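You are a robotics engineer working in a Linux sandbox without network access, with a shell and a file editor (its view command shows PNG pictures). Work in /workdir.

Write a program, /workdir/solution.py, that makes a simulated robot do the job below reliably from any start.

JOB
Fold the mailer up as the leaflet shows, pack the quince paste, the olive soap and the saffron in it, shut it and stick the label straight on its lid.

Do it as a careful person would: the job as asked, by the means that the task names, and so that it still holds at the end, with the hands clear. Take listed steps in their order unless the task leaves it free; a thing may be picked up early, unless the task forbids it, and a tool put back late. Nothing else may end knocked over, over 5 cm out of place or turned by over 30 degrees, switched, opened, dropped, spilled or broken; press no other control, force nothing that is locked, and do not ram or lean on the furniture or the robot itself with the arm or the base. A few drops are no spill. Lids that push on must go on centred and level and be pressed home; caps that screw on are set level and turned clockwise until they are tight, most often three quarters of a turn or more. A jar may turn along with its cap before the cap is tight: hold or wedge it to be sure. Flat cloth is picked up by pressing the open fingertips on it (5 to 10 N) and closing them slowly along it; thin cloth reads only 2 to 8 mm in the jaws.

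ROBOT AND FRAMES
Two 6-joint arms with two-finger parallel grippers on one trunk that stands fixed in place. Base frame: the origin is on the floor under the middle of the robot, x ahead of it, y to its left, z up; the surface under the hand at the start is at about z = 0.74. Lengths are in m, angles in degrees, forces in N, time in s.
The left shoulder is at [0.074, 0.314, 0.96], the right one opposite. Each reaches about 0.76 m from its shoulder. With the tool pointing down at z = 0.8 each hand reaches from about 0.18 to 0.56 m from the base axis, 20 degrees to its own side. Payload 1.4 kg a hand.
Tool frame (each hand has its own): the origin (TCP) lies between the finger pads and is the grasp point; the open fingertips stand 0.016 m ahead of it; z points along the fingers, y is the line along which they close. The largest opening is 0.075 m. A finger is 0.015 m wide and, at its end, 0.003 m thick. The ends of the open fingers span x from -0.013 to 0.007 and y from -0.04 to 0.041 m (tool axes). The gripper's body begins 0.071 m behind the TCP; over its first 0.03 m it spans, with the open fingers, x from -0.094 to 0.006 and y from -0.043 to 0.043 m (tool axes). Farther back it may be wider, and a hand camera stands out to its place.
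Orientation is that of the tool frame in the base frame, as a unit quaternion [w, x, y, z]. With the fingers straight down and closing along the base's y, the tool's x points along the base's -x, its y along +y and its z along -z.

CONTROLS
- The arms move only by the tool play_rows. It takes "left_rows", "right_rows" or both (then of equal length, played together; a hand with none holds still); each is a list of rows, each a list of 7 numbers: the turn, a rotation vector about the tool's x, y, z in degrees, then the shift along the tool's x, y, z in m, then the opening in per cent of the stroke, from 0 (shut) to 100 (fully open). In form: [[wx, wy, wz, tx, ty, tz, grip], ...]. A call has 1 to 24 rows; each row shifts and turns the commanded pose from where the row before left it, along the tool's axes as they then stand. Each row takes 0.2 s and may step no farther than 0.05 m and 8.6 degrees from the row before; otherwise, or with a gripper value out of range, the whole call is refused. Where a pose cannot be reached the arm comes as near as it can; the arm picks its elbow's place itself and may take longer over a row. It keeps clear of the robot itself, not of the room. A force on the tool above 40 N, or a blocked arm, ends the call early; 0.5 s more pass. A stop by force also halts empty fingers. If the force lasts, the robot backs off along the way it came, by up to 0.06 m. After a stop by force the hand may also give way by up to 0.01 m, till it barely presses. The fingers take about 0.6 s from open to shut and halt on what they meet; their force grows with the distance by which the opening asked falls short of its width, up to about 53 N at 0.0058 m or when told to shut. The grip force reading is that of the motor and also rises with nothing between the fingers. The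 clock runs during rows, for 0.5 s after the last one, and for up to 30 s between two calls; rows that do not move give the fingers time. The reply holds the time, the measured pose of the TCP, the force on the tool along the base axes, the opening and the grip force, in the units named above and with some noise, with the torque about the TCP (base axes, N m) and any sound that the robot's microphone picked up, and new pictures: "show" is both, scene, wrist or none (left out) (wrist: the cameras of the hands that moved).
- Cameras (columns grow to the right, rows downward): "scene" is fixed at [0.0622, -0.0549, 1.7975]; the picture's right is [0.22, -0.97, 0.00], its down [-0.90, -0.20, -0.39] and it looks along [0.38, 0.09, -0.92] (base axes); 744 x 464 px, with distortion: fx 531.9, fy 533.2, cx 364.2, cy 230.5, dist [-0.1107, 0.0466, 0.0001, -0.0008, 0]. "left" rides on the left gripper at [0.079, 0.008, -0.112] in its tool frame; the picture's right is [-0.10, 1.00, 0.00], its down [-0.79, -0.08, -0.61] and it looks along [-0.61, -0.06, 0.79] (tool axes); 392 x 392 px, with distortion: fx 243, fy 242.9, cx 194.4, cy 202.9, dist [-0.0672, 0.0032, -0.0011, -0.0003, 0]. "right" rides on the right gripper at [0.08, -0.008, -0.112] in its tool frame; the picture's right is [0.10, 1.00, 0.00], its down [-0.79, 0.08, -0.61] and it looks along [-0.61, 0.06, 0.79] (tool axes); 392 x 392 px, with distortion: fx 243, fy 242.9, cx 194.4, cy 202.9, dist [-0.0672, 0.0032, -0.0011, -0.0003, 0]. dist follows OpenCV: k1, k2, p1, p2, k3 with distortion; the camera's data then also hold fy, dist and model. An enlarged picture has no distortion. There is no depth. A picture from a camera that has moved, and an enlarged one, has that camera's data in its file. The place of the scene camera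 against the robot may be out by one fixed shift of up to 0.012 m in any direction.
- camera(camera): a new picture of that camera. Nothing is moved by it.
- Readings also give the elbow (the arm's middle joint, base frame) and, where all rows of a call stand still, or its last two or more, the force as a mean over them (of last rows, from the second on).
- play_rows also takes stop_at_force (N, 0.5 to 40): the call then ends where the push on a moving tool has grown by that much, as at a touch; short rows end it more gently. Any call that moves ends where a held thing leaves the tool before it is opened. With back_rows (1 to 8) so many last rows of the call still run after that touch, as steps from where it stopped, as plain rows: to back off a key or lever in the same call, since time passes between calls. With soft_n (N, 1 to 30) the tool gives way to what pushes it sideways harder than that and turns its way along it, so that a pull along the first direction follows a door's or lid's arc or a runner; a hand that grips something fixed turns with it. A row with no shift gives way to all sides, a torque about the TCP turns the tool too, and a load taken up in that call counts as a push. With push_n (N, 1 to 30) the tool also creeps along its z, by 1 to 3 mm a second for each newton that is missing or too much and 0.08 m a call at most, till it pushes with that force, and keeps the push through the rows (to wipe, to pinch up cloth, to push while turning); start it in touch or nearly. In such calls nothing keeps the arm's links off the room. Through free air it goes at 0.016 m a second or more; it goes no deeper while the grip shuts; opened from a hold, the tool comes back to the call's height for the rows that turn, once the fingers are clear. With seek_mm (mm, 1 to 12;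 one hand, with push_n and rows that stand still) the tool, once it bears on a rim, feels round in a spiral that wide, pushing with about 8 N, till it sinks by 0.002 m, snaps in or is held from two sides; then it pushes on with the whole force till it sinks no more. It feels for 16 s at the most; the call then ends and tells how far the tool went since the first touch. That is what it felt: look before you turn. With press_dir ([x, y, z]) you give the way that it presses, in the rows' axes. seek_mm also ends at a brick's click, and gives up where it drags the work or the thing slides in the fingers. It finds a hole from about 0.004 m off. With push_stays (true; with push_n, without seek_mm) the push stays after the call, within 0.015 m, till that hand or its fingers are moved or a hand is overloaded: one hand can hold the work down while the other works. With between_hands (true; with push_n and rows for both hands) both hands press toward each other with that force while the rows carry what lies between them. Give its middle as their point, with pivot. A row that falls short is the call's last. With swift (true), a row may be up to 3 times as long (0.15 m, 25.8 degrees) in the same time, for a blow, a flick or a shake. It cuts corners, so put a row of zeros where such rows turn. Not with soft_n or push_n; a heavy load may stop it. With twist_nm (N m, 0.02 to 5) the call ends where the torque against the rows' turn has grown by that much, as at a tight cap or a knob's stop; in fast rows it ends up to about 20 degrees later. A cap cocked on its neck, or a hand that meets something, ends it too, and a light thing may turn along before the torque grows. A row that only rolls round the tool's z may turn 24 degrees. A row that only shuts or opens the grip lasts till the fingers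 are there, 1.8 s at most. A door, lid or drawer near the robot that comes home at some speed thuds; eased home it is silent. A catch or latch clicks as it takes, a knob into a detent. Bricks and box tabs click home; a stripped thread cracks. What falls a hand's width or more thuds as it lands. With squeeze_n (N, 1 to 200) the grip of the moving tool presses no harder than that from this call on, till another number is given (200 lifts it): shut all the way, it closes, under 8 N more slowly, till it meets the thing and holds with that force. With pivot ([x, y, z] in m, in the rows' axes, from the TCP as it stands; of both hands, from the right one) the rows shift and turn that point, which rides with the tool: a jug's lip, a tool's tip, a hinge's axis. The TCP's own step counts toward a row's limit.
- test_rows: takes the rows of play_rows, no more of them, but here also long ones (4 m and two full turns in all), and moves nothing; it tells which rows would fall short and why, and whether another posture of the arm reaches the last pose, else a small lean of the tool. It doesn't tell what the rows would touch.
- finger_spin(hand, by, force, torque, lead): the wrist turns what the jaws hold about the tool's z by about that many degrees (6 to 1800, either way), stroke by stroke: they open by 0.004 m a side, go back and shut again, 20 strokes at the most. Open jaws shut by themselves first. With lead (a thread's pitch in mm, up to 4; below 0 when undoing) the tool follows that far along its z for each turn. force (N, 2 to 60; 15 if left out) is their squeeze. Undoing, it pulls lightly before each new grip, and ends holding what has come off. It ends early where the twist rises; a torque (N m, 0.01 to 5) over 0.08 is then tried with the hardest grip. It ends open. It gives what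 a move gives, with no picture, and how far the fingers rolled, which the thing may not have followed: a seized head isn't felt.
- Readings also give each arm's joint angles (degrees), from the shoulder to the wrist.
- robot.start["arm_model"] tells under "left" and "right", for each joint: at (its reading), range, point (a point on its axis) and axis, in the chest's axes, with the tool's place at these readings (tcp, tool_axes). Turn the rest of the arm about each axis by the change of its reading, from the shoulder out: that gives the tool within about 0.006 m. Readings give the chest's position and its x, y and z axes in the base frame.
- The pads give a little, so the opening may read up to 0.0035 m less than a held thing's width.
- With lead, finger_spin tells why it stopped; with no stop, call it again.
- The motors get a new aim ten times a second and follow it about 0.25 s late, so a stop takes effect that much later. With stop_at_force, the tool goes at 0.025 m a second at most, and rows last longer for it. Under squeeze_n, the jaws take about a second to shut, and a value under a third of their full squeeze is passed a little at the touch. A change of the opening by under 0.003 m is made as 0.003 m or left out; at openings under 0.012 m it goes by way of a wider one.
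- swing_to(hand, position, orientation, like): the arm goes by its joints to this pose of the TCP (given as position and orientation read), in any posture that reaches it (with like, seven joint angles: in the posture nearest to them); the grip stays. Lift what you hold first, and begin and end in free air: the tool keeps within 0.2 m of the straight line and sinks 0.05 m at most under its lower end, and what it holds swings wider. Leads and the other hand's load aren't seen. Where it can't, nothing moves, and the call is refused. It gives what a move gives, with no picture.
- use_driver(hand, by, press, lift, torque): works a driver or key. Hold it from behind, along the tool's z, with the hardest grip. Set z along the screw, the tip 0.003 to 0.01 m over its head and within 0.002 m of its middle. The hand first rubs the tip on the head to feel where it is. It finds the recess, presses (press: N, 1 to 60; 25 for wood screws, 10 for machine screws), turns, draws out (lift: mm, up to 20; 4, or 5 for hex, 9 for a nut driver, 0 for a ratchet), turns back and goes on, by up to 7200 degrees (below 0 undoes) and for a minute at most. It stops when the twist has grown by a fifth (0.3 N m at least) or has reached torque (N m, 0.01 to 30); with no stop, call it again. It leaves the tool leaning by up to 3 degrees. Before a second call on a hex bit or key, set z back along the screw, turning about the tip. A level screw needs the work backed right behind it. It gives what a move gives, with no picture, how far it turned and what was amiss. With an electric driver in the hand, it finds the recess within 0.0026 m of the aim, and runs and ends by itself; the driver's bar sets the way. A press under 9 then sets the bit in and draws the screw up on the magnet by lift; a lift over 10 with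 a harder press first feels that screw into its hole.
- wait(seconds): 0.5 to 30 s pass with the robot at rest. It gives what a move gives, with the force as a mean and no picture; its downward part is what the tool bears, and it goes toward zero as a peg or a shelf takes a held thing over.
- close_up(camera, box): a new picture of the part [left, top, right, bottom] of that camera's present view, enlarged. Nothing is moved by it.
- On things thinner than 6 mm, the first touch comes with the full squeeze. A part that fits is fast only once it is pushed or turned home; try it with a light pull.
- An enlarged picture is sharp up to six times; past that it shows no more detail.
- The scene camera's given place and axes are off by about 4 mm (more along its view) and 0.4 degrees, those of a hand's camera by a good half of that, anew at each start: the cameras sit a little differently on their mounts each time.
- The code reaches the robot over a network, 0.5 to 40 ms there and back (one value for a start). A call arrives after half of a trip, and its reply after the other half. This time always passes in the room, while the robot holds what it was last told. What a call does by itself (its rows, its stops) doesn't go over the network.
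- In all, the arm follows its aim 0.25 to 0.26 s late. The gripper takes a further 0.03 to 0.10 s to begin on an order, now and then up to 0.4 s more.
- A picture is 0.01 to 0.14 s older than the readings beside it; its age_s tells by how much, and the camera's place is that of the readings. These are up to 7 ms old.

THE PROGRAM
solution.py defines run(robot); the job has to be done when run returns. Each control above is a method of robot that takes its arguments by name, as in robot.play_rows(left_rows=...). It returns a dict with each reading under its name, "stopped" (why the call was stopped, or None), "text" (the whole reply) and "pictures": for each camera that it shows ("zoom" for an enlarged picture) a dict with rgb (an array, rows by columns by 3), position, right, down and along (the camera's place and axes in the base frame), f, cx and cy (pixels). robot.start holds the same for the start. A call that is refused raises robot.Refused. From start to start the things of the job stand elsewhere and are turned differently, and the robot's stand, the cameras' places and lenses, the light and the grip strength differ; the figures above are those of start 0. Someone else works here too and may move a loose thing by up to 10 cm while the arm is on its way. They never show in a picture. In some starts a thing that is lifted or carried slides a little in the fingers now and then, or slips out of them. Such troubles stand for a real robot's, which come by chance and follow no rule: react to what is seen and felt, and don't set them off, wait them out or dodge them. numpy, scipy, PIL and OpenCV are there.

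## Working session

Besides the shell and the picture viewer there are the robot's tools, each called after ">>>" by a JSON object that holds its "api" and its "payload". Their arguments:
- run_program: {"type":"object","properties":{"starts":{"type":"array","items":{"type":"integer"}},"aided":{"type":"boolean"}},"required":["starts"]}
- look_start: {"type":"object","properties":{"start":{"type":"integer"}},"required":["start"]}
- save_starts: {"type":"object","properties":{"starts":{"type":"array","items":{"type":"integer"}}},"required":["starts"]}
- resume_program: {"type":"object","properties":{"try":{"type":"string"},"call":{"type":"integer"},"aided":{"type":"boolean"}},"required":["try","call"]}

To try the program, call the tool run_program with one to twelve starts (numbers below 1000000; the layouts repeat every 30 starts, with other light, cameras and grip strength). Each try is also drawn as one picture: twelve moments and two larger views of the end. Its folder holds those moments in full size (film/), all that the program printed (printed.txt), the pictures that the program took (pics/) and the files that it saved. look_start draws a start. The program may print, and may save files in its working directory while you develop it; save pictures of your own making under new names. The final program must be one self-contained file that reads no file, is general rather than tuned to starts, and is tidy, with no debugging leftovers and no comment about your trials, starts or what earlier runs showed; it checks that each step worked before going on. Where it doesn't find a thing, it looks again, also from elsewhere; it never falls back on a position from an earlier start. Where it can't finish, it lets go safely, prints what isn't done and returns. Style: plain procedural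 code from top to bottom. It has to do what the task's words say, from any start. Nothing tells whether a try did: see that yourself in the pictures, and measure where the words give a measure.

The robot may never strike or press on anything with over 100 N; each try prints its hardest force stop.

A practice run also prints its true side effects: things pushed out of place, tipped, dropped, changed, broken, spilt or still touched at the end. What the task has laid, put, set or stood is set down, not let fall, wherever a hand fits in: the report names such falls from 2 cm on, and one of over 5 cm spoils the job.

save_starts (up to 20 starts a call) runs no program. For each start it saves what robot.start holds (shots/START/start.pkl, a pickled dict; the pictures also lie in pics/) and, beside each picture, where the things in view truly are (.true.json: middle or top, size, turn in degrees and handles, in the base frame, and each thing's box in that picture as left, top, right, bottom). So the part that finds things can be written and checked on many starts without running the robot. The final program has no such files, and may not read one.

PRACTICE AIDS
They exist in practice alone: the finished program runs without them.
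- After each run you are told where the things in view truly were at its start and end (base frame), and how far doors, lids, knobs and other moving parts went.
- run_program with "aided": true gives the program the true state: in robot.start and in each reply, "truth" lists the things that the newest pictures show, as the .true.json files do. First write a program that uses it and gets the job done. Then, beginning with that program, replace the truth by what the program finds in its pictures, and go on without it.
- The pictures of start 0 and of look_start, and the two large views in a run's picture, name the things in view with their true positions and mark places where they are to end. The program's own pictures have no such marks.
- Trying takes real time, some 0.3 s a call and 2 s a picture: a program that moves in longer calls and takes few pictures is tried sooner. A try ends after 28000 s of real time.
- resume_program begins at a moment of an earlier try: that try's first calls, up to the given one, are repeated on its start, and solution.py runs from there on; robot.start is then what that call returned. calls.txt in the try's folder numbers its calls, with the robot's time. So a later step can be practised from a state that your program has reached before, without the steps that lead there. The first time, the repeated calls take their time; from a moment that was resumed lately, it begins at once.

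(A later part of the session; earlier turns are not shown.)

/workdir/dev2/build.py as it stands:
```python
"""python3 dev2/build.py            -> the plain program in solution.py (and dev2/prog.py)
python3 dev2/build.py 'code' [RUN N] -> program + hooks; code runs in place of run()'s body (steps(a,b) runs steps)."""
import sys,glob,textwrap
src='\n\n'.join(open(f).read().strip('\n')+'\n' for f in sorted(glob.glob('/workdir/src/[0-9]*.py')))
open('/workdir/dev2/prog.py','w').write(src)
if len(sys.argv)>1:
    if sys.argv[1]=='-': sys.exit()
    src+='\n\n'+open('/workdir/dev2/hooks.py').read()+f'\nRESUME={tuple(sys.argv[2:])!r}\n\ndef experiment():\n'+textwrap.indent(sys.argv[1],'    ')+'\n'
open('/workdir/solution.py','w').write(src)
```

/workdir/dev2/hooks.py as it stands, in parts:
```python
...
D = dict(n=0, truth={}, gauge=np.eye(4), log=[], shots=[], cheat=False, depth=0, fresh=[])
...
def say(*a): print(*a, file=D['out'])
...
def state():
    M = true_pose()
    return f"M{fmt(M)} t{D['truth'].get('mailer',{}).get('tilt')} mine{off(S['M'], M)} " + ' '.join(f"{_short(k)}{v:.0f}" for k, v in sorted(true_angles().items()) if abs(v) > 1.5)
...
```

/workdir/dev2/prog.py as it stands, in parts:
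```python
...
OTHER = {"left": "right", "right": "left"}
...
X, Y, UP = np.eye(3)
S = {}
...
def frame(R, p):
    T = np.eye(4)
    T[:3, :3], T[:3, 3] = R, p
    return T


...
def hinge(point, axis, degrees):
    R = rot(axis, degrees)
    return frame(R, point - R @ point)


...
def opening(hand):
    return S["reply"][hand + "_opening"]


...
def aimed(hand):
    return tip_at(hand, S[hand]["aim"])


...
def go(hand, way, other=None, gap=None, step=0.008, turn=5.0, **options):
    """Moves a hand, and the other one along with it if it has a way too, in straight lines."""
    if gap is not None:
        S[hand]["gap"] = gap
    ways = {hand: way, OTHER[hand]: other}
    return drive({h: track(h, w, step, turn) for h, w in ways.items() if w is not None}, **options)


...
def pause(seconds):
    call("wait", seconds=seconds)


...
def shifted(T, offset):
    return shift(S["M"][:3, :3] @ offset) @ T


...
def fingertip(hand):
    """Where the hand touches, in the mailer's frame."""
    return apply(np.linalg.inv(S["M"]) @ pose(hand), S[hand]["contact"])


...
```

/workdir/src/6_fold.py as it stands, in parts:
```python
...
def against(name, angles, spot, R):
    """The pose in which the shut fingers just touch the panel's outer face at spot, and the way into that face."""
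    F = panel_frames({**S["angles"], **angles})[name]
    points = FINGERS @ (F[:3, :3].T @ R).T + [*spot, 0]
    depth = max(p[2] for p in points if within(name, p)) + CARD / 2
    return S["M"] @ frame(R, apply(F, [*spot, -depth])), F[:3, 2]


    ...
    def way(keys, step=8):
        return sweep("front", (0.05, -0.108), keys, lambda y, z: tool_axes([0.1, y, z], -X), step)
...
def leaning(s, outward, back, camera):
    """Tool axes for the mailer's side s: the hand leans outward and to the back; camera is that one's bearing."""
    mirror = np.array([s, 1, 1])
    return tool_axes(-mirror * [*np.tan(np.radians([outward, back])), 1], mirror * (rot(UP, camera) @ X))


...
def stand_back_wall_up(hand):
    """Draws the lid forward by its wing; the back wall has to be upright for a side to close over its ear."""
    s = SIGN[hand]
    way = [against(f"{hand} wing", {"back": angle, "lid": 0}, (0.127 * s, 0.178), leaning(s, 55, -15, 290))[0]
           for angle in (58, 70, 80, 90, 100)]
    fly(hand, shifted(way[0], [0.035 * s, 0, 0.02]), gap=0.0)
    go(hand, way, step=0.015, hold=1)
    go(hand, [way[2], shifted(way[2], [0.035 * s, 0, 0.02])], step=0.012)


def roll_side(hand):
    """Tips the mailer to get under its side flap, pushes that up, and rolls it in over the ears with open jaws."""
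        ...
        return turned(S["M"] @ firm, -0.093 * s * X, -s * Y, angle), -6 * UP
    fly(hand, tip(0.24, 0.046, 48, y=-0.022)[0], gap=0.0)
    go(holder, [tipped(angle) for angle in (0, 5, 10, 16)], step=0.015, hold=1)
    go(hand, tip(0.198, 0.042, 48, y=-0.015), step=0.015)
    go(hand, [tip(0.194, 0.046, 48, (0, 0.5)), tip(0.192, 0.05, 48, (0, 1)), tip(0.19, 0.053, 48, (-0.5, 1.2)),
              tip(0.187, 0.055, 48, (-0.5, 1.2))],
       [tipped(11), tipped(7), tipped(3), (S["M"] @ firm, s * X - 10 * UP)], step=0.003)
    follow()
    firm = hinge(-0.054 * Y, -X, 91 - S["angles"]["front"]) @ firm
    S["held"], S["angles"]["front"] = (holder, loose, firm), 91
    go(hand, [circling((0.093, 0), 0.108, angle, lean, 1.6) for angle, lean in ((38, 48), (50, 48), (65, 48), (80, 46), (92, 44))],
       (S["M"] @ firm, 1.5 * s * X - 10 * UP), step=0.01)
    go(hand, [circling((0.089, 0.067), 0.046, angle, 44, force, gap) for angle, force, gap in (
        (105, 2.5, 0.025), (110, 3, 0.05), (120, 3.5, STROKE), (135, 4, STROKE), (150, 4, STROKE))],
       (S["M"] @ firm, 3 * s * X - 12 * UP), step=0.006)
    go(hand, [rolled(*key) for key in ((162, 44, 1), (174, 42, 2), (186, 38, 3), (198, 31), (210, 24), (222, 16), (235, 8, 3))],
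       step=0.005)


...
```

View /workdir/runs/086_start10/film.png

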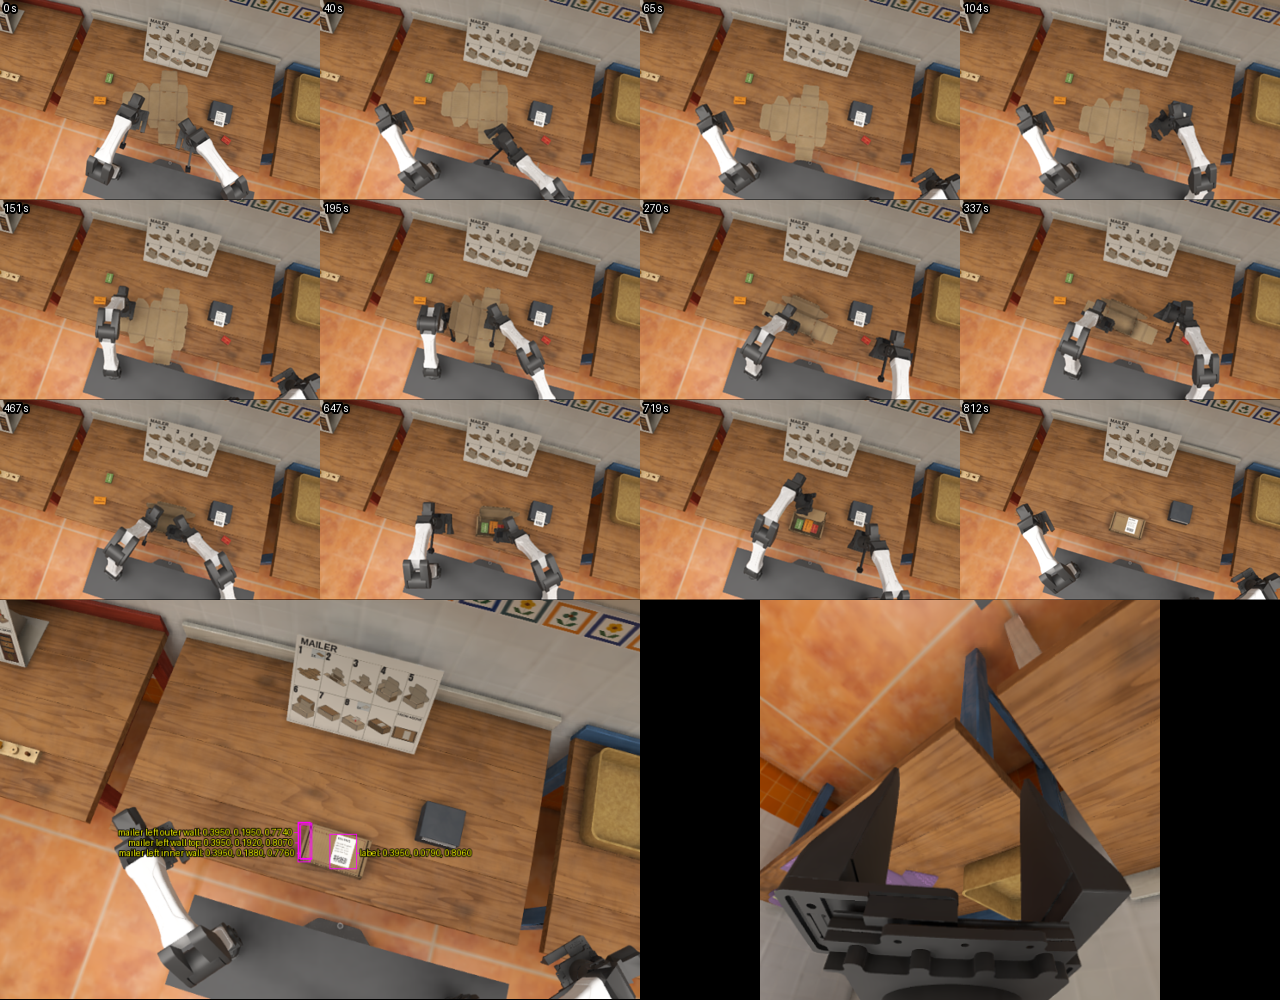

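```bash
cd /workdir; for s in 19 2 15; do echo "## $s"; grep -E "roll_side|latch_side" runs/086_start$s/calls_log.txt | head -11 | sed -E 's/ M\([^)]*\)//; s/ LBE-?[0-9]+ LFE-?[0-9]+//; s/ tu[0-9]+//; s/roll_side|latch_side//' | cut -c1-250; done
```

```text
## 19
464 507s :1429 |r p[240,-21,49] e[0,1,3] F[-1,5,-3] g0 |M(417,150,-97.9) t0 mine[-0.1,1.0,0.0] ba92 fr88 li-9 RBE91 RFE87
466 509s :1430 |l p[-67,-58,47] e[-1,-1,2] F[3,-2,10] g2 |M(418,154,-97.9) t15 mine[4.0,0.6,0.0] ba92 fr87 LO10 LT3 li-9 RBE91 RFE87
468 510s :1431 |r p[199,-16,41] e[1,-1,-1] F[2,-3,1] g0 |M(418,154,-97.9) t15 mine[4.0,0.6,0.0] ba92 fr87 LO10 LT3 li-9 RBE91 RFE87
470 513s :1432 |l p[-58,-59,33] e[-3,-2,-3] F[-4,2,11] g2 |r p[187,-8,59] e[0,0,4] F[2,-1,-2] g0 |M(418,153,-97.9) t0 mine[3.0,0.4,0.0] ba92 fr87 li-9 RBE91 RFE87 RI9 RO28 RT10
472 516s :1438 |l p[-55,-55,33] e[0,-1,-3] F[0,-2,8] g2 |r p[86,-7,112] e[-3,1,4] F[4,-4,0] g0 |M(418,154,-97.9) t0 mine[0.3,-1.2,0.3] ba92 fr91 li-9 RBE91 RFE89 RI6 RO89 RT7
474 519s :1440 |l p[-55,-54,33] e[0,-1,-3] F[-4,2,12] g2 |r p[71,-4,69] e[-6,-1,4] F[4,-3,5] g75 |M(418,153,-97.9) t0 mine[-0.7,-1.4,0.3] ba92 fr91 li-9 RBE91 RFE90 RI14 RO90 RT47
476 523s :1443 |r p[75,-4,27] e[-4,4,1] F[2,0,3] g41 |M(418,153,-97.9) t0 mine[-0.7,-1.4,0.3] ba91 fr91 li-9 RBE89 RFE89 RI66 RO88 RT79
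478 525s :1453 |l p[-56,-54,32] e[-1,-1,-4] F[1,0,13] g2 |r p[76,-5,20] e[-3,3,4] F[7,-3,4] g33 |M(418,153,-97.9) t0 mine[-0.7,-1.4,0.3] ba91 fr91 li-9 RBE89 RFE89 RI79 RO88 RT77
480 527s :1454 |r p[89,-2,20] e[-1,6,3] F[-4,2,-2] g8 |M(418,154,-97.9) t0 mine[0.3,-1.2,0.3] ba91 fr91 li-9 RBE90 RFE90 RI112 RO90 RT68
482 529s :1458 |r p[87,-6,32] e[-3,2,-2] F[0,0,-3] g14 |M(418,154,-97.9) t0 mine[0.3,-1.2,0.3] ba91 fr91 li-9 RBE90 RFE90 RI108 RO90 RT67
484 532s :1459 |r p[86,-7,30] e[-4,1,12] F[-3,2,14] g9 |M(418,154,-97.9) t0 mine[0.3,-1.2,0.3] ba91 fr91 li-9 RBE90 RFE90 RI113 RO90 RT67
## 2
429 456s :1429 |r p[240,-23,46] e[0,-1,0] F[-1,3,-1] g0 |M(419,150,-97.4) t0 mine[0.0,-0.0,0.0] ba92 fr87 li-9 RBE92 RFE87
431 458s :1430 |l p[-67,-58,49] e[-1,-2,4] F[5,-4,10] g2 |M(419,153,-97.4) t15 mine[3.0,0.4,0.0] ba92 fr87 LO10 LT3 li-9 RBE92 RFE87
433 459s :1431 |r p[199,-15,42] e[1,0,0] F[1,-1,1] g0 |M(419,153,-97.4) t15 mine[3.0,0.4,0.0] ba92 fr87 LO10 LT3 li-9 RBE92 RFE87
435 462s :1432 |l p[-56,-58,35] e[-1,-1,-1] F[-2,3,10] g2 |r p[186,-8,59] e[-1,0,4] F[2,-1,-3] g0 |M(421,151,-96.4) t0 mine[1.2,-1.9,-1.0] ba92 fr86 li-9 RBE92 RFE86 RI8 RO29 RT9
437 465s :1438 |l p[-54,-55,35] e[1,-1,-1] F[0,-3,9] g2 |r p[85,-6,112] e[-4,2,4] F[2,-3,1] g0 |M(421,151,-96.4) t0 mine[-0.5,-2.9,-0.8] ba92 fr91 li-9 RBE92 RFE90 RI6 RO89 RT7
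439 468s :1440 |l p[-54,-54,34] e[1,-1,-2] F[-4,3,10] g2 |r p[72,-4,68] e[-4,0,3] F[4,-2,4] g75 |M(421,151,-96.4) t0 mine[-0.5,-2.9,-0.8] ba92 fr91 li-9 RBE92 RFE90 RI13 RO90 RT48
441 472s :1443 |r p[74,-4,26] e[-5,4,0] F[5,-2,2] g38 |M(421,151,-96.4) t0 mine[-0.5,-2.9,-0.8] ba91 fr91 li-9 RBE89 RFE89 RI69 RO88 RT77
443 474s :1453 |l p[-56,-53,34] e[-1,0,-2] F[1,-1,12] g2 |r p[75,-5,19] e[-4,3,3] F[4,-1,2] g33 |M(421,151,-96.4) t0 mine[-0.5,-2.9,-0.8] ba91 fr91 li-9 RBE89 RFE89 RI80 RO88 RT77
445 476s :1454 |r p[88,-2,19] e[-2,6,2] F[-4,1,0] g8 |M(421,151,-96.4) t0 mine[-0.5,-2.9,-0.8] ba91 fr91 li-9 RBE90 RFE90 RI110 RO90 RT71
447 478s :1458 |r p[86,-5,34] e[-3,3,0] F[0,0,-2] g14 |M(421,151,-96.4) t0 mine[-0.5,-2.9,-0.8] ba91 fr91 li-9 RBE90 RFE90 RI106 RO90 RT67
449 482s :1459 |r p[86,-6,32] e[-3,2,14] F[-2,1,14] g9 |M(421,151,-96.4) t0 mine[-0.5,-2.9,-0.8] ba91 fr91 li-9 RBE90 RFE90 RI112 RO90 RT68
## 15
454 448s :1429 |r p[241,-22,49] e[1,0,3] F[-3,2,-2] g0 |M(420,149,-97.9) t0 mine[0.0,0.0,0.0] ba92 fr87 li-10 RBE91 RFE89
456 450s :1430 |l p[-66,-59,47] e[0,-2,2] F[4,-2,10] g2 |M(421,153,-98.9) t15 mine[4.1,-0.4,1.0] ba92 fr86 LO10 LT3 li-10 RBE91 RFE89
458 451s :1431 |r p[198,-15,43] e[0,0,1] F[1,-1,2] g0 |M(421,153,-98.9) t15 mine[4.1,-0.4,1.0] ba92 fr86 LO10 LT3 li-10 RBE91 RFE89
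460 454s :1432 |l p[-55,-58,32] e[0,-1,-4] F[-2,1,12] g2 |r p[187,-8,61] e[0,0,6] F[2,-1,-2] g0 |M(422,150,-97.9) t0 mine[1.3,-1.8,0.0] ba92 fr86 li-10 RBE91 RFE89 RI8 RO31 RT9
462 457s :1438 |l p[-54,-55,32] e[1,-1,-4] F[-2,-3,8] g2 |r p[86,-9,113] e[-3,-1,5] F[3,-1,1] g0 |M(423,150,-97.9) t0 mine[0.8,-3.9,0.3] ba92 fr91 li-10 RBE91 RFE90 RI6 RO89 RT7
464 460s :1440 |l p[-54,-54,32] e[1,-1,-4] F[-6,1,14] g2 |r p[74,-6,67] e[-3,-3,2] F[3,-2,4] g75 |M(422,150,-97.9) t0 mine[0.6,-2.9,0.3] ba92 fr91 li-10 RBE91 RFE90 RI13 RO90 RT48
466 463s :1443 |r p[76,-7,28] e[-2,1,2] F[3,-1,2] g35 |M(422,150,-97.9) t0 mine[0.6,-2.9,0.3] ba91 fr91 li-10 RBE90 RFE90 RI47 RO90 RT99
468 465s :1453 |l p[-55,-54,32] e[0,-1,-4] F[0,1,12] g2 |r p[77,-6,22] e[-2,2,6] F[4,0,2] g32 |M(422,150,-97.9) t0 mine[0.6,-2.9,0.3] ba91 fr91 li-10 RBE90 RFE90 RI55 RO90 RT99
470 467s :1454 |r p[89,-4,23] e[-1,4,6] F[-5,2,-1] g8 |M(423,151,-96.9) t0 mine[1.7,-3.8,-0.7] ba90 fr91 li-10 RBE90 RFE90 RI112 RO90 RT68
472 469s :1458 |r p[90,-6,34] e[0,2,0] F[0,0,-2] g14 |M(423,151,-96.9) t0 mine[1.7,-3.8,-0.7] ba90 fr91 li-10 RBE90 RFE90 RI107 RO90 RT70
474 472s :1459 |r p[88,-7,29] e[-2,1,11] F[0,0,8] g10 |M(423,151,-97.9) t0 mine[1.8,-3.7,0.3] ba90 fr91 li-10 RBE90 RFE90 RI100 RO90 RT80
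```

```bash
cd /workdir; for s in 3 10; do echo "## $s"; grep -E "roll_side|latch_side" runs/086_start$s/calls_log.txt | sed -E 's/ M\([^)]*\)//; s/ tu[0-9]+//; s/roll_side|latch_side//; s/ RBE90 RFE90 RI9. RO90 RT8.//' | tail -n +14 | head -16 | cut -c1-250; done; sed -n 1,60p dev2/an.py; ls dev dev2
```

```text
## 3
371 408s :1459 |r p[89,-6,18] e[0,2,0] F[0,0,6] g10 |M(425,156,-96.4) t0 mine[0.9,-1.5,-0.6] ba88 fr91 LBE-36 LFE-37 li-9
  !! 371 :1459  heard: click, click 
373 409s :1460 |r p[89,-5,18] e[0,3,1] F[1,0,-4] g8 |M(425,156,-96.4) t0 mine[0.9,-1.5,-0.6] ba88 fr91 LBE-36 LFE-37 li-9
375 411s :1461 |r p[90,-3,91] e[1,5,1] F[2,-1,-2] g24 |M(425,156,-96.4) t0 mine[0.9,-1.5,-0.6] ba88 fr91 LBE-36 LFE-37 li-9
377 413s :1462 |r p[238,-68,155] e[-2,2,5] F[-2,2,0] g24 |M(425,156,-96.4) t0 mine[0.9,-1.5,-0.6] ba88 fr91 LBE-36 LFE-37 li-13
451 486s :1429 |l p[-241,-24,49] e[-1,-2,3] F[-3,5,-2] g0 |M(419,104,-87.4) t3 mine[0.0,0.0,0.0] ba91 fr90 LBE88 LFE87 li-9
453 487s :1430 |r p[56,-55,45] e[-1,1,-2] F[-3,3,3] g2 |M(419,100,-86.4) t16 mine[-3.9,1.2,-1.0] ba91 fr90 LBE88 LFE87 li-9
455 488s :1431 |l p[-200,-16,44] e[-2,-1,2] F[-3,3,-1] g0 |M(419,100,-86.4) t16 mine[-3.9,1.2,-1.0] ba91 fr90 LBE88 LFE87 li-9
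457 491s :1432 |l p[-190,-9,58] e[-3,-1,3] F[-3,2,-2] g0 |r p[46,-55,34] e[1,1,-2] F[3,-3,11] g2 |M(419,102,-87.4) t4 mine[-2.0,0.1,0.0] ba91 fr90 LBE88 LFE87 LI8 LO27 LT8 li-9
459 494s :1438 |l p[-87,-8,113] e[2,0,5] F[-1,4,-2] g0 |r p[45,-53,34] e[0,0,-2] F[2,-3,11] g2 |M(420,102,-87.4) t0 mine[-1.1,0.6,-0.4] ba91 fr91 LBE88 LFE89 LI6 LO89 LT7 li-9
461 497s :1440 |l p[-74,-5,69] e[3,-2,4] F[-2,-1,6] g75 |r p[44,-54,35] e[-1,-1,-1] F[6,-4,14] g2 |M(420,102,-87.4) t0 mine[-1.1,0.6,-0.4] ba91 fr91 LBE90 LFE90 LI12 LO90 LT48 li-9
463 501s :1443 |l p[-79,1,31] e[-1,9,5] F[-1,-2,3] g35 |M(419,102,-87.4) t0 mine[-1.0,1.6,-0.4] ba91 fr91 LBE90 LFE90 LI45 LO90 LT99 li-9
465 502s :1453 |l p[-80,0,21] e[-1,8,5] F[-2,-4,5] g32 |r p[47,-52,34] e[2,1,-2] F[0,-1,16] g2 |M(419,102,-87.4) t0 mine[-1.0,1.6,-0.4] ba91 fr91 LBE90 LFE90 LI56 LO90 LT99 li-9
467 504s :1454 |l p[-92,0,23] e[-2,8,6] F[0,3,-2] g8 |M(420,102,-87.4) t0 mine[-1.1,0.6,-0.4] ba91 fr91 LBE90 LFE90 LI110 LO90 LT70 li-9
469 506s :1458 |l p[-92,-7,38] e[-3,1,4] F[0,0,-2] g14 |M(420,102,-87.4) t0 mine[-1.1,0.6,-0.4] ba91 fr91 LBE90 LFE90 LI109 LO90 LT69 li-9
471 510s :1459 |l p[-92,-7,35] e[-3,1,17] F[-2,-6,22] g9 |M(420,102,-87.4) t0 mine[-1.1,0.6,-0.4] ba91 fr91 LBE90 LFE90 LI109 LO90 LT71 li-9
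## 10
330 370s :1459 |r p[85,-7,35] e[-4,1,17] F[-1,-1,13] g9 |M(423,159,-97.2) t0 mine[2.9,-2.1,0.1] ba90 fr91 LBE-37 LFE-34 li-10
  !! 330 :1459  heard: click, click 
332 371s :1460 |r p[87,-7,34] e[-3,1,17] F[0,-1,4] g9 |M(423,159,-97.2) t0 mine[2.9,-2.1,0.1] ba90 fr91 LBE-37 LFE-34 li-10
334 373s :1461 |r p[90,-8,92] e[1,0,2] F[2,-2,-2] g24 |M(423,158,-97.2) t0 mine[1.9,-2.3,0.1] ba90 fr91 LBE-37 LFE-34 li-10
336 375s :1462 |r p[240,-71,153] e[0,-1,3] F[-3,4,1] g24 |M(423,158,-97.2) t0 mine[1.9,-2.3,0.1] ba90 fr91 LBE-37 LFE-34 li-14
411 446s :1429 |l p[-240,-23,46] e[0,-1,0] F[-1,3,-1] g0 |M(414,108,-87.2) t3 mine[0.0,0.0,0.0] ba91 fr90 LBE90 LFE88 li-10
413 448s :1430 |r p[61,-56,45] e[4,0,-3] F[-4,3,2] g2 |M(412,99,-87.2) t16 mine[-8.9,2.5,0.0] ba91 fr90 LBE90 LFE88 li-10
415 449s :1431 |l p[-198,-16,42] e[0,-1,0] F[-5,4,-2] g0 |M(412,99,-87.2) t16 mine[-8.9,2.5,0.0] ba91 fr90 LBE90 LFE88 li-10
417 452s :1432 |l p[-187,-9,57] e[0,-1,2] F[-3,2,-1] g0 |r p[50,-57,35] e[5,0,-1] F[5,-2,10] g2 |M(413,102,-88.2) t4 mine[-6.0,1.2,1.0] ba91 fr90 LBE90 LFE88 LI8 LO27 LT9 li-10
419 455s :1438 |l p[-85,-9,111] e[4,-1,4] F[-2,3,-1] g0 |r p[47,-53,35] e[2,1,-1] F[2,-2,10] g2 |M(413,102,-88.2) t0 mine[-0.0,1.3,0.4] ba91 fr90 LBE90 LFE88 LI6 LO90 LT7 li-10
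421 458s :1440 |l p[-74,-3,67] e[2,0,2] F[-2,0,5] g75 |r p[45,-55,35] e[0,-1,-1] F[4,-3,13] g2 |M(413,102,-88.2) t0 mine[-0.0,1.3,0.4] ba91 fr90 LBE90 LFE90 LI12 LO90 LT51 li-10
423 462s :1443 |l p[-78,-4,27] e[1,4,1] F[0,-2,2] g34 |M(413,102,-88.2) t0 mine[-0.0,1.3,0.4] ba91 fr90 LBE90 LFE90 LI49 LO90 LT99 li-10
425 463s :1453 |l p[-78,-5,17] e[1,3,1] F[-2,-2,2] g32 |r p[48,-53,35] e[3,1,-1] F[-2,0,13] g2 |M(413,102,-88.2) t0 mine[-0.0,1.3,0.4] ba91 fr90 LBE90 LFE90 LI57 LO90 LT99 li-10
427 466s :1454 |l p[-90,-4,18] e[0,4,1] F[2,3,-3] g9 |M(413,101,-88.2) t0 mine[-1.0,1.4,0.4] ba91 fr90 LBE90 LFE90 LI111 LO90 LT69 li-10
429 467s :1458 |l p[-89,-9,33] e[0,-1,-1] F[-1,0,-3] g12 |M(412,102,-88.2) t1 mine[-0.0,2.3,0.4] ba91 fr91 LBE90 LFE90 LI106 LO90 LT70 li-10
431 470s :1459 |l p[-90,-6,21] e[0,2,3] F[-1,0,8] g10 |M(412,102,-88.2) t0 mine[-0.0,2.3,0.4] ba91 fr90 LBE90 LFE90 LI109 LO90 LT69 li-10
import sys,pickle,glob,types; sys.path[:0]=['/workdir/dev2','/workdir/dev']
import prog as P
from prog import *
np.set_printoptions(precision=1,suppress=True,linewidth=200)
def load(run,n):
    s,arms,d=pickle.load(open(f'/workdir/runs/{run}/S{n}.pkl','rb')); S.clear(); S.update(s); S.update(arms); return d
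def log(run): return {e['n']:e for e in pickle.load(open(f'/workdir/runs/{run}/log.pkl','rb'))}
def shots(run):
    out=pickle.load(open(f'/workdir/runs/{run}/shots.pkl','rb'))
    return out
def opened(shot):
    p=dict(shot['pic']); p['rgb']=cv2.imdecode(p['rgb'],1); p['log']=np.log(cv2.GaussianBlur(np.float32(p['rgb']),(0,0),0.7)+4); return p
dev:
__pycache__
base.py
d.py
dry.py
exp.py
feeders.npy
last.py
model.py
motion.py
ops.py
ops_b.py
ops_old.py
plan.py
replay.py
th.py
tools.py
view.py
vision.py

dev2:
an.py
build.py
fake.py
hooks.py
prog.py
tv.py
```

```bash
cd /workdir; python3 - <<'E'
s=open('src/6_fold.py').read()
s=s.replace('''    firm = hinge(-0.054 * Y, -X, 91 - S["angles"]["front"]) @ firm
    S["held"], S["angles"]["front"] = (holder, loose, firm), 91
''','')
s=s.replace('''    way = [against(f"{hand} wing", {"back": angle, "lid": 0}, (0.127 * s, 0.178), leaning(s, 55, -15, 290))[0]
           for angle in (58, 70, 80, 90, 100)]''','''    way = [against(f"{hand} wing", {"back": angle, "lid": -10}, (0.127 * s, 0.178), leaning(s, 55, -15, 290))[0]
           for angle in (62, 70, 78, 84, 90)]''')
s=s.replace('''    go(hand, [way[2], shifted(way[2], [0.035 * s, 0, 0.02])], step=0.012)''','''    go(hand, [way[1], shifted(way[1], [0.035 * s, 0, 0.02])], step=0.012)''')
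open('src/6_fold.py','w').write(s)
E
cat > /tmp/e1.py <<'E'
hand="right"; s=1
stand_back_wall_up(hand)
roll_side(hand)
def jaws(z, force, gap):
    return S["M"] @ frame(leaning(s, 0, -26, 270), [s * (0.0947 - gap / 2), -0.008, z]), -force * UP, gap
go(hand, jaws(0.026, 1, 0.034), (aimed(OTHER[hand]), -12 * UP), step=0.004, hold=1, squeeze_n=8)
pause(3)
for z,g in ((0.023,0.030),(0.020,0.026),(0.018,0.022),(0.016,0.0185),(0.014,0.015),(0.012,0.012),(0.011,0.009),(0.010,0.006)):
    h=go(hand, jaws(z,1.5,g), step=0.002, hold=1)
    say(z,g,round(opening(hand)*1000,1),np.round(fingertip(hand)*1000),state()[-60:])
    if "click" in h: break
E
python3 dev2/build.py "$(cat /tmp/e1.py)" 086_start6 358 086_start2 421
```

```text
(no output)
```

>>> {"api": "resume_program", "payload": {"try": "086_start6", "call": 358, "aided": true}}

```text
start 6: the program ran to its end; ended at 427 s after 39 calls; force stops 0; side effects: parcel is still touched; parcel front is still touched; parcel right side is still touched; parcel right roll is still touched; parcel right inner is still touched; picture: runs/087_start6/film.png
truly, at the start (base frame, m): mailer middle [0.375, 0.099, 0.741], turned -94.0 degrees; quince paste middle [0.376, 0.475, 0.749], turned 48.0 degrees; mailer inside top [0.379, 0.099, 0.743], turned -94.0 degrees; olive soap middle [0.537, 0.481, 0.749], turned 96.0 degrees; saffron middle [0.35, -0.19, 0.748], turned 175.0 degrees; label middle [0.565, -0.252, 0.815], turned -50.0 degrees; mailer right front ear middle [0.282, -0.008, 0.741], turned to -0.0 degrees (shut 90.0, open 0.0); mailer left inner wall middle [0.389, 0.296, 0.741], turned to 0.0 degrees (shut 90.0, open 0.0); mailer left wall top middle [0.387, 0.26, 0.741], turned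 to 0.0 degrees (shut 90.0, open 0.0); mailer right wall top middle [0.363, -0.062, 0.741], turned to 0.0 degrees (shut 90.0, open 0.0); mailer right outer wall middle [0.366, -0.027, 0.741], turned to -0.0 degrees (shut 90.0, open 0.0); mailer right inner wall middle [0.36, -0.098, 0.741], turned to 0.0 degrees (shut 90.0, open 0.0); mailer left outer wall middle [0.384, 0.225, 0.741], turned to -0.0 degrees (shut 90.0, open 0.0); mailer left front ear middle [0.298, 0.219, 0.741], turned to -0.0 degrees (shut 90.0, open 0.0); mailer front wall middle [0.289, 0.105, 0.741], turned to 0.0 degrees (shut 90.0, open 0.0); mailer left back ear middle [0.468, 0.206, 0.741], turned to 0.0 degrees (shut 90.0, open 0.0)
truly, at the end (base frame, m): mailer middle [0.429, 0.158, 0.755], turned -100.0 degrees; quince paste middle [0.389, 0.497, 0.749], turned 30.0 degrees; mailer inside top [0.432, 0.158, 0.757], turned -100.0 degrees; olive soap middle [0.537, 0.481, 0.749], turned 96.0 degrees; saffron middle [0.35, -0.19, 0.748], turned 175.0 degrees; label middle [0.565, -0.252, 0.815], turned -50.0 degrees; mailer right outer wall middle [0.404, 0.051, 0.782], turned to 58.7 degrees (shut 90.0, open 0.0); mailer right front ear middle [0.379, 0.075, 0.777], turned to 89.3 degrees (shut 90.0, open 0.0); mailer right back ear middle [0.439, 0.066, 0.796], turned to 92.4 degrees (shut 90.0, open 0.0); mailer left front ear middle [0.386, 0.281, 0.771], turned to -11.4 degrees (shut 90.0, open 0.0); mailer right wall top middle [0.393, 0.036, 0.812], turned to 43.4 degrees (shut 90.0, open 0.0); mailer right inner wall middle [0.395, 0.067, 0.826], turned to 56.1 degrees (shut 90.0, open 0.0); mailer front wall middle [0.371, 0.168, 0.773], turned to 92.5 degrees (shut 90.0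, open 0.0); mailer left outer wall middle [0.45, 0.282, 0.756], turned to 3.2 degrees (shut 90.0, open 0.0); mailer left wall top middle [0.455, 0.318, 0.758], turned to 1.2 degrees (shut 90.0, open 0.0); mailer back wall middle [0.477, 0.15, 0.8], turned to 82.2 degrees (shut 90.0, open 0.0)
truly, parts that move: mailer right front ear turns from 90 (shut) to 0 (open) degrees: -0 at the start, -29.2 to 158.2 on the way, 89.3 at the end; mailer left inner wall turns from 90 (shut) to 0 (open) degrees: 0 at the start, 0 to 2.3 on the way, 2.3 at the end; mailer left wall top turns from 90 (shut) to 0 (open) degrees: 0 at the start, 0 to 3.1 on the way, 1.2 at the end; mailer right wall top turns from 90 (shut) to 0 (open) degrees: 0 at the start, 0 to 46.3 on the way, 43.4 at the end; mailer right outer wall turns from 90 (shut) to 0 (open) degrees: -0 at the start, -0 to 90.3 on the way, 58.7 at the end; mailer right inner wall turns from 90 (shut) to 0 (open) degrees: 0 at the start, -1.7 to 56.1 on the way, 56.1 at the end; mailer left outer wall turns from 90 (shut) to 0 (open) degrees: -0 at the start, -0 to 9.6 on the way, 3.2 at the end; mailer left front ear turns from 90 (shut) to 0 (open) degrees: -0 at the start, -29.2 to 0.1 on the way, -11.4 at the end
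```

```bash
cd /workdir; /tmp/s "" 16 200
```

```text
## runs/087_start6
.stand_back_wall_up(right) @358-364 395s M(417,150,-98.2) t0 mine[0.0,0.0,0.0] ba89 fr87 LBE-38 LFE-12 li-11 RBE92 RFE89 tu20
.roll_side(right) @364-378 413s M(411,148,-104.2) t10 mine[-6.6,2.2,6.1] ba81 fr93 LBE-38 LFE-11 LI2 LO2 li-11 RBE92 RFE89 RI52 RO59 RT41 tu20
0.023 0.03 58.4 [94. -6. 15.]  LBE-38 LFE-11 LI2 LO3 li-11 RBE92 RFE89 RI53 RO62 RT46 tu20
0.02 0.026 58.1 [95. -6. 15.]  LBE-38 LFE-11 LI2 LO3 li-11 RBE92 RFE89 RI53 RO62 RT45 tu20
0.018 0.022 58.1 [95. -6. 16.]  LBE-38 LFE-11 LI2 LO3 li-11 RBE92 RFE89 RI54 RO61 RT44 tu20
0.016 0.0185 58.1 [95. -6. 16.]  LBE-38 LFE-11 LI2 LO3 li-11 RBE92 RFE89 RI54 RO61 RT44 tu20
0.014 0.015 58.1 [95. -6. 16.]  LBE-38 LFE-11 LI2 LO3 li-11 RBE92 RFE89 RI55 RO60 RT44 tu20
0.012 0.012 58.1 [94. -6. 16.]  LBE-38 LFE-11 LI2 LO3 li-11 RBE92 RFE89 RI55 RO60 RT43 tu20
0.011 0.009 57.7 [96. -6. 15.]  LBE-38 LFE-11 LI2 LO3 li-11 RBE92 RFE89 RI56 RO59 RT43 tu20
0.01 0.006 57.7 [96. -6. 15.]  LBE-38 LFE-11 LI2 LO3 li-11 RBE92 RFE89 RI56 RO59 RT43 tu20
== end @397 427s real 107s cpu 1s M(419,152,-100.2) t14 mine[-1.1,-4.5,2.1] ba82 fr92 LBE-38 LFE-11 LI2 LO3 li-11 RBE92 RFE89 RI56 RO59 RT43 tu20
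```

```bash
cd /workdir; cat > /tmp/c <<'E'
#!/bin/bash
# calls of the last run (or $2) matching $1
cd /workdir; d=${2:-$(ls runs | tail -1)}
grep -E "$1" runs/$d/calls_log.txt | sed -E 's/ tu[0-9]+//; s/ [a-z_]+:([0-9]+) / :\1 /' | sed -E "${3:-s/zzz//}" | cut -c1-260
E
chmod +x /tmp/c; /tmp/c "roll_side" "" 's/ LBE-?[0-9]+ LFE-?[0-9]+//'; /tmp/c roll_side 086_start6 's/ LBE-?[0-9]+ LFE-?[0-9]+//'; ls runs/087_start6/film; sed -n 1,200p dev/view.py | grep -E "^def |^class "
```

```text
366 397s :1429 |r p[240,-19,47] e[0,3,1] F[-1,4,-2] g0 |M(417,150,-98.2) t0 mine[0.0,0.0,0.0] ba89 fr87 li-11 RBE92 RFE89
368 399s :1430 |l p[-67,-58,48] e[-1,-2,3] F[5,-3,9] g2 |M(415,153,-99.2) t15 mine[2.7,2.4,1.0] ba89 fr86 LI2 LO10 LT3 li-11 RBE92 RFE89
370 400s :1431 |r p[200,-15,41] e[2,0,-1] F[2,-3,2] g0 |M(415,153,-99.2) t15 mine[2.7,2.4,1.0] ba89 fr86 LI2 LO10 LT3 li-11 RBE92 RFE89
372 402s :1432 |l p[-58,-59,33] e[-3,-3,-3] F[-5,2,14] g2 |r p[186,-7,59] e[-1,1,4] F[1,-3,-3] g0 |M(415,154,-98.2) t0 mine[3.7,2.5,0.0] ba89 fr86 LI2 li-11 RBE92 RFE89 RI9 RO28 RT10
374 406s :1436 |l p[-55,-57,33] e[0,-1,-3] F[-1,3,4] g2 |r p[84,-6,114] e[-5,2,6] F[2,1,1] g0 |M(415,154,-98.2) t0 mine[0.1,-0.2,0.1] ba89 fr85 LI2 li-11 RBE92 RFE90 RI6 RO90 RT7
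376 409s :1438 |l p[-55,-58,33] e[0,-2,-3] F[-5,-1,11] g2 |r p[78,-5,64] e[2,-2,-1] F[9,-6,9] g75 |M(415,154,-98.2) t0 mine[0.1,-0.2,0.1] ba89 fr85 LI2 li-11 RBE92 RFE89 RI-2 RO73 RT3
378 413s :1441 |r p[99,-14,15] e[20,-6,-11] F[6,3,5] g60 |M(411,148,-104.2) t10 mine[-6.6,2.2,6.1] ba81 fr93 LI2 LO2 li-11 RBE92 RFE89 RI52 RO59 RT41
366 397s :1429 |r p[241,-20,48] e[1,2,2] F[-2,4,-3] g0 |M(417,150,-98.2) t0 mine[0.0,0.0,0.0] ba92 fr87 li-10 RBE92 RFE89
368 399s :1430 |l p[-66,-58,48] e[0,-2,3] F[3,-2,8] g2 |M(415,153,-99.2) t15 mine[2.7,2.4,1.0] ba92 fr86 LO10 LT3 li-10 RBE92 RFE89
370 400s :1431 |r p[200,-15,41] e[2,0,-1] F[2,-2,2] g0 |M(415,153,-99.2) t15 mine[2.7,2.4,1.0] ba92 fr86 LO10 LT3 li-10 RBE92 RFE89
372 403s :1432 |l p[-58,-59,33] e[-3,-3,-3] F[-5,2,13] g2 |r p[187,-7,59] e[0,1,4] F[0,0,-3] g0 |M(416,153,-98.2) t0 mine[2.8,1.4,0.0] ba92 fr86 li-10 RBE92 RFE89 RI9 RO29 RT10
374 406s :1438 |l p[-55,-54,33] e[0,-1,-3] F[0,-2,9] g2 |r p[85,-6,112] e[-4,2,4] F[5,-2,0] g0 |M(416,153,-98.2) t0 mine[-0.6,-1.2,-0.0] ba92 fr90 li-10 RBE92 RFE90 RI6 RO90 RT7
376 409s :1440 |l p[-55,-55,33] e[0,-1,-3] F[-5,0,12] g2 |r p[72,-3,69] e[-5,0,4] F[4,-3,5] g75 |M(416,153,-98.2) t0 mine[-0.6,-1.2,-0.0] ba92 fr90 li-10 RBE92 RFE90 RI13 RO90 RT48
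378 413s :1443 |r p[78,1,26] e[0,9,0] F[5,-2,2] g34 |M(416,153,-98.2) t0 mine[-0.6,-1.2,-0.0] ba91 fr90 li-10 RBE90 RFE89 RI76 RO88 RT74
00_0s.png
01_24s.png
02_50s.png
03_66s.png
04_89s.png
05_114s.png
06_152s.png
07_195s.png
08_244s.png
09_290s.png
10_365s.png
11_427s.png
def _box(x0,x1,y0,y1,z0,z1): return np.array([(x,y,z) for x in (x0,x1) for y in (y0,y1) for z in (z0,z1)])
def _cyl(a,b,r,n=10):
def hand_parts(gap):
def arm_parts(hand,q,gap=0):
def surface(v,step=0.006):
def card_pts(M,ang,step=0.004):
def cards(M,ang):
def sdist(v,pts):
def clear(qs,M,ang,gaps={},limit=0.008,extra={}):
def draw(qs,M,ang,gaps={},size=420,span=0.62,views=((0,90),(0,0),(90,0),(35,35))):
def offline(x=0.42,y=0.10,yaw=-90):
def Q(h,T):
```

View /workdir/runs/087_start6/film.png

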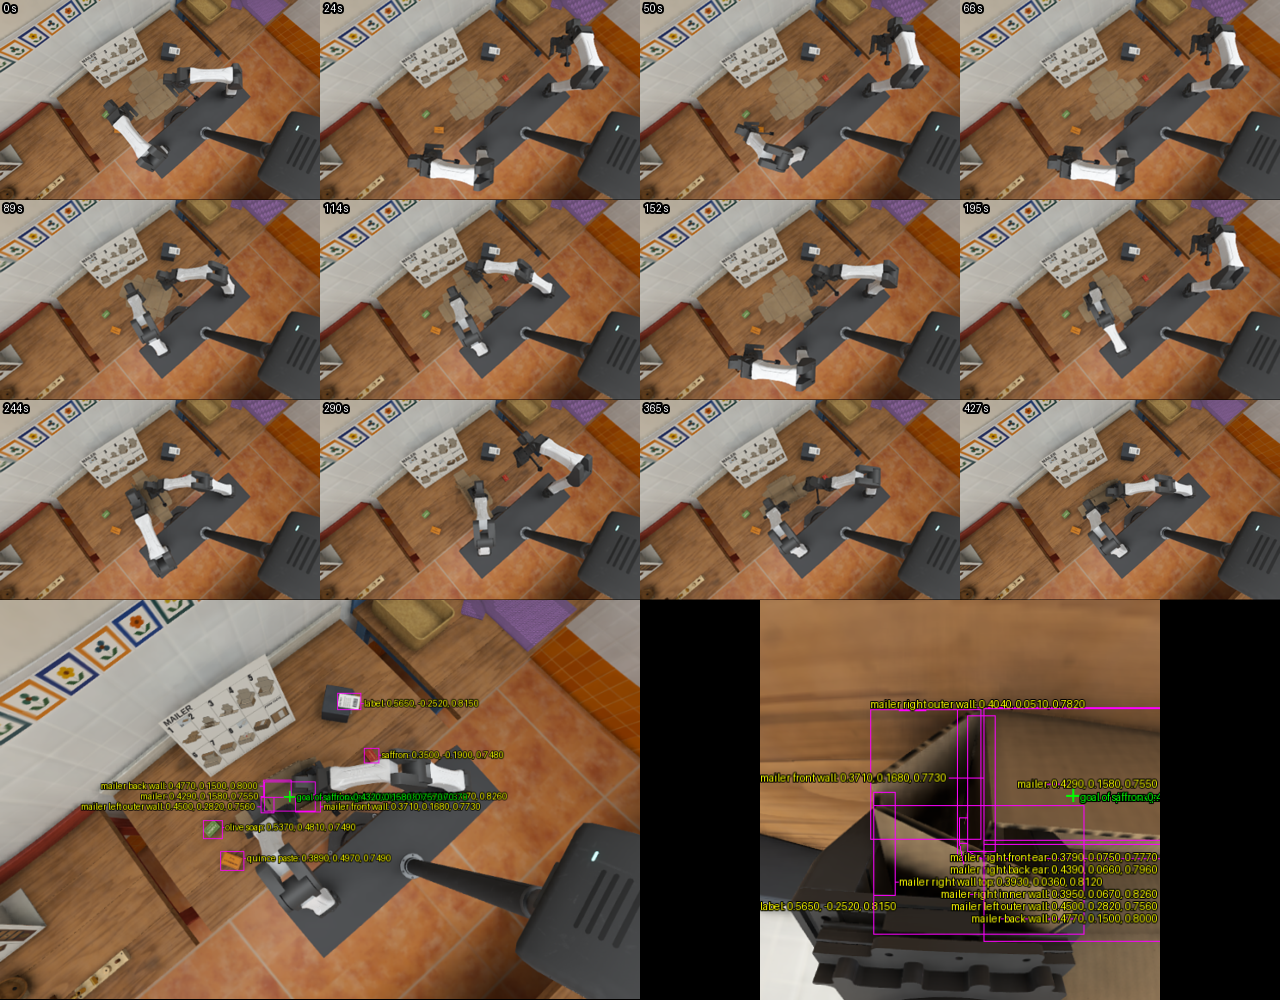

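```bash
cd /workdir; cat >> dev2/hooks.py <<'E'
_drive = drive
def drive(paths, hold=0, **options):
    n = D.get("fine")
    if not n: return _drive(paths, hold, **options)
    total, said = max(map(len, paths.values())), ""
    for k in range(0, total, n):
        said += _drive({h: p[min(k, len(p) - 1):k + n] for h, p in paths.items()}, hold if k + n >= total else 0, **options)
    return said
E
cat > /tmp/e1.py <<'E'
hand="right"; s=1
stand_back_wall_up(hand)
_go=go
def go2(h,way,*a,**k):
    D["fine"]=2 if k.get("step")==0.006 else 0
    return _go(h,way,*a,**k)
globals()["go"]=go2
roll_side(hand)
D["fine"]=0
def jaws(z, force, gap):
    return S["M"] @ frame(leaning(s, 0, -26, 270), [s * (0.0947 - gap / 2), -0.008, z]), -force * UP, gap
go(hand, jaws(0.026, 1, 0.034), (aimed(OTHER[hand]), -12 * UP), step=0.004, hold=1, squeeze_n=8)
pause(3)
for z,g in ((0.023,0.030),(0.020,0.026),(0.018,0.022),(0.016,0.0185),(0.014,0.015),(0.012,0.012),(0.011,0.009),(0.010,0.006)):
    h=go(hand, jaws(z,1.5,g), step=0.002, hold=1)
    say(z,g,round(opening(hand)*1000,1),np.round(fingertip(hand)*1000),state()[-60:])
    if "click" in h: break
E
python3 dev2/build.py "$(cat /tmp/e1.py)" 086_start6 358 086_start2 421
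```

```text
(no output)
```

>>> {"api": "resume_program", "payload": {"try": "086_start6", "call": 358, "aided": true}}

```text
start 6: the program ran to its end; ended at 431 s after 49 calls; force stops 0; side effects: parcel is still touched; parcel front is still touched; parcel right roll is still touched; parcel right inner is still touched; picture: runs/088_start6/film.png
truly, at the start (base frame, m): mailer middle [0.375, 0.099, 0.741], turned -94.0 degrees; quince paste middle [0.376, 0.475, 0.749], turned 48.0 degrees; mailer inside top [0.379, 0.099, 0.743], turned -94.0 degrees; olive soap middle [0.537, 0.481, 0.749], turned 96.0 degrees; saffron middle [0.35, -0.19, 0.748], turned 175.0 degrees; label middle [0.565, -0.252, 0.815], turned -50.0 degrees; mailer right front ear middle [0.282, -0.008, 0.741], turned to -0.0 degrees (shut 90.0, open 0.0); mailer left inner wall middle [0.389, 0.296, 0.741], turned to 0.0 degrees (shut 90.0, open 0.0); mailer left wall top middle [0.387, 0.26, 0.741], turned to 0.0 degrees (shut 90.0, open 0.0); mailer right wall top middle [0.363, -0.062, 0.741], turned to 0.0 degrees (shut 90.0, open 0.0); mailer right outer wall middle [0.366, -0.027, 0.741], turned to -0.0 degrees (shut 90.0, open 0.0); mailer right inner wall middle [0.36, -0.098, 0.741], turned to 0.0 degrees (shut 90.0, open 0.0); mailer left outer wall middle [0.384, 0.225, 0.741], turned to -0.0 degrees (shut 90.0, open 0.0); mailer left front ear middle [0.298, 0.219, 0.741], turned to -0.0 degrees (shut 90.0, open 0.0); mailer front wall middle [0.289, 0.105, 0.741], turned to 0.0 degrees (shut 90.0, open 0.0); mailer left back ear middle [0.468, 0.206, 0.741], turned to 0.0 degrees (shut 90.0, open 0.0)
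truly, at the end (base frame, m): mailer middle [0.431, 0.156, 0.755], turned -99.0 degrees; quince paste middle [0.389, 0.497, 0.749], turned 30.0 degrees; mailer inside top [0.434, 0.156, 0.758], turned -99.0 degrees; olive soap middle [0.537, 0.481, 0.749], turned 96.0 degrees; saffron middle [0.35, -0.19, 0.748], turned 175.0 degrees; label middle [0.565, -0.252, 0.815], turned -50.0 degrees; mailer right front ear middle [0.381, 0.073, 0.777], turned to 89.2 degrees (shut 90.0, open 0.0); mailer right outer wall middle [0.406, 0.051, 0.783], turned to 62.7 degrees (shut 90.0, open 0.0); mailer left front ear middle [0.386, 0.278, 0.771], turned to -11.3 degrees (shut 90.0, open 0.0); mailer right back ear middle [0.44, 0.065, 0.796], turned to 92.4 degrees (shut 90.0, open 0.0); mailer right wall top middle [0.395, 0.037, 0.814], turned to 22.4 degrees (shut 90.0, open 0.0); mailer right inner wall middle [0.397, 0.067, 0.828], turned to 75.1 degrees (shut 90.0, open 0.0); mailer front wall middle [0.372, 0.166, 0.773], turned to 92.5 degrees (shut 90.0, open 0.0); mailer left outer wall middle [0.45, 0.281, 0.757], turned to 3.3 degrees (shut 90.0, open 0.0); mailer back wall middle [0.477, 0.149, 0.801], turned to 84.5 degrees (shut 90.0, open 0.0); mailer left back ear middle [0.509, 0.254, 0.802], turned to -38.3 degrees (shut 90.0, open 0.0)
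truly, parts that move: mailer right front ear turns from 90 (shut) to 0 (open) degrees: -0 at the start, -0 to 90.9 on the way, 89.2 at the end; mailer left inner wall turns from 90 (shut) to 0 (open) degrees: 0 at the start, 0 to 2.3 on the way, 2.3 at the end; mailer left wall top turns from 90 (shut) to 0 (open) degrees: 0 at the start, 0 to 3 on the way, 1.2 at the end; mailer right wall top turns from 90 (shut) to 0 (open) degrees: 0 at the start, 0 to 24.9 on the way, 22.4 at the end; mailer right outer wall turns from 90 (shut) to 0 (open) degrees: -0 at the start, -0 to 90.4 on the way, 62.7 at the end; mailer right inner wall turns from 90 (shut) to 0 (open) degrees: 0 at the start, -1.1 to 75.1 on the way, 75.1 at the end; mailer left outer wall turns from 90 (shut) to 0 (open) degrees: -0 at the start, -0 to 9.6 on the way, 3.3 at the end; mailer left front ear turns from 90 (shut) to 0 (open) degrees: -0 at the start, -12.9 to -0 on the way, -11.3 at the end
```

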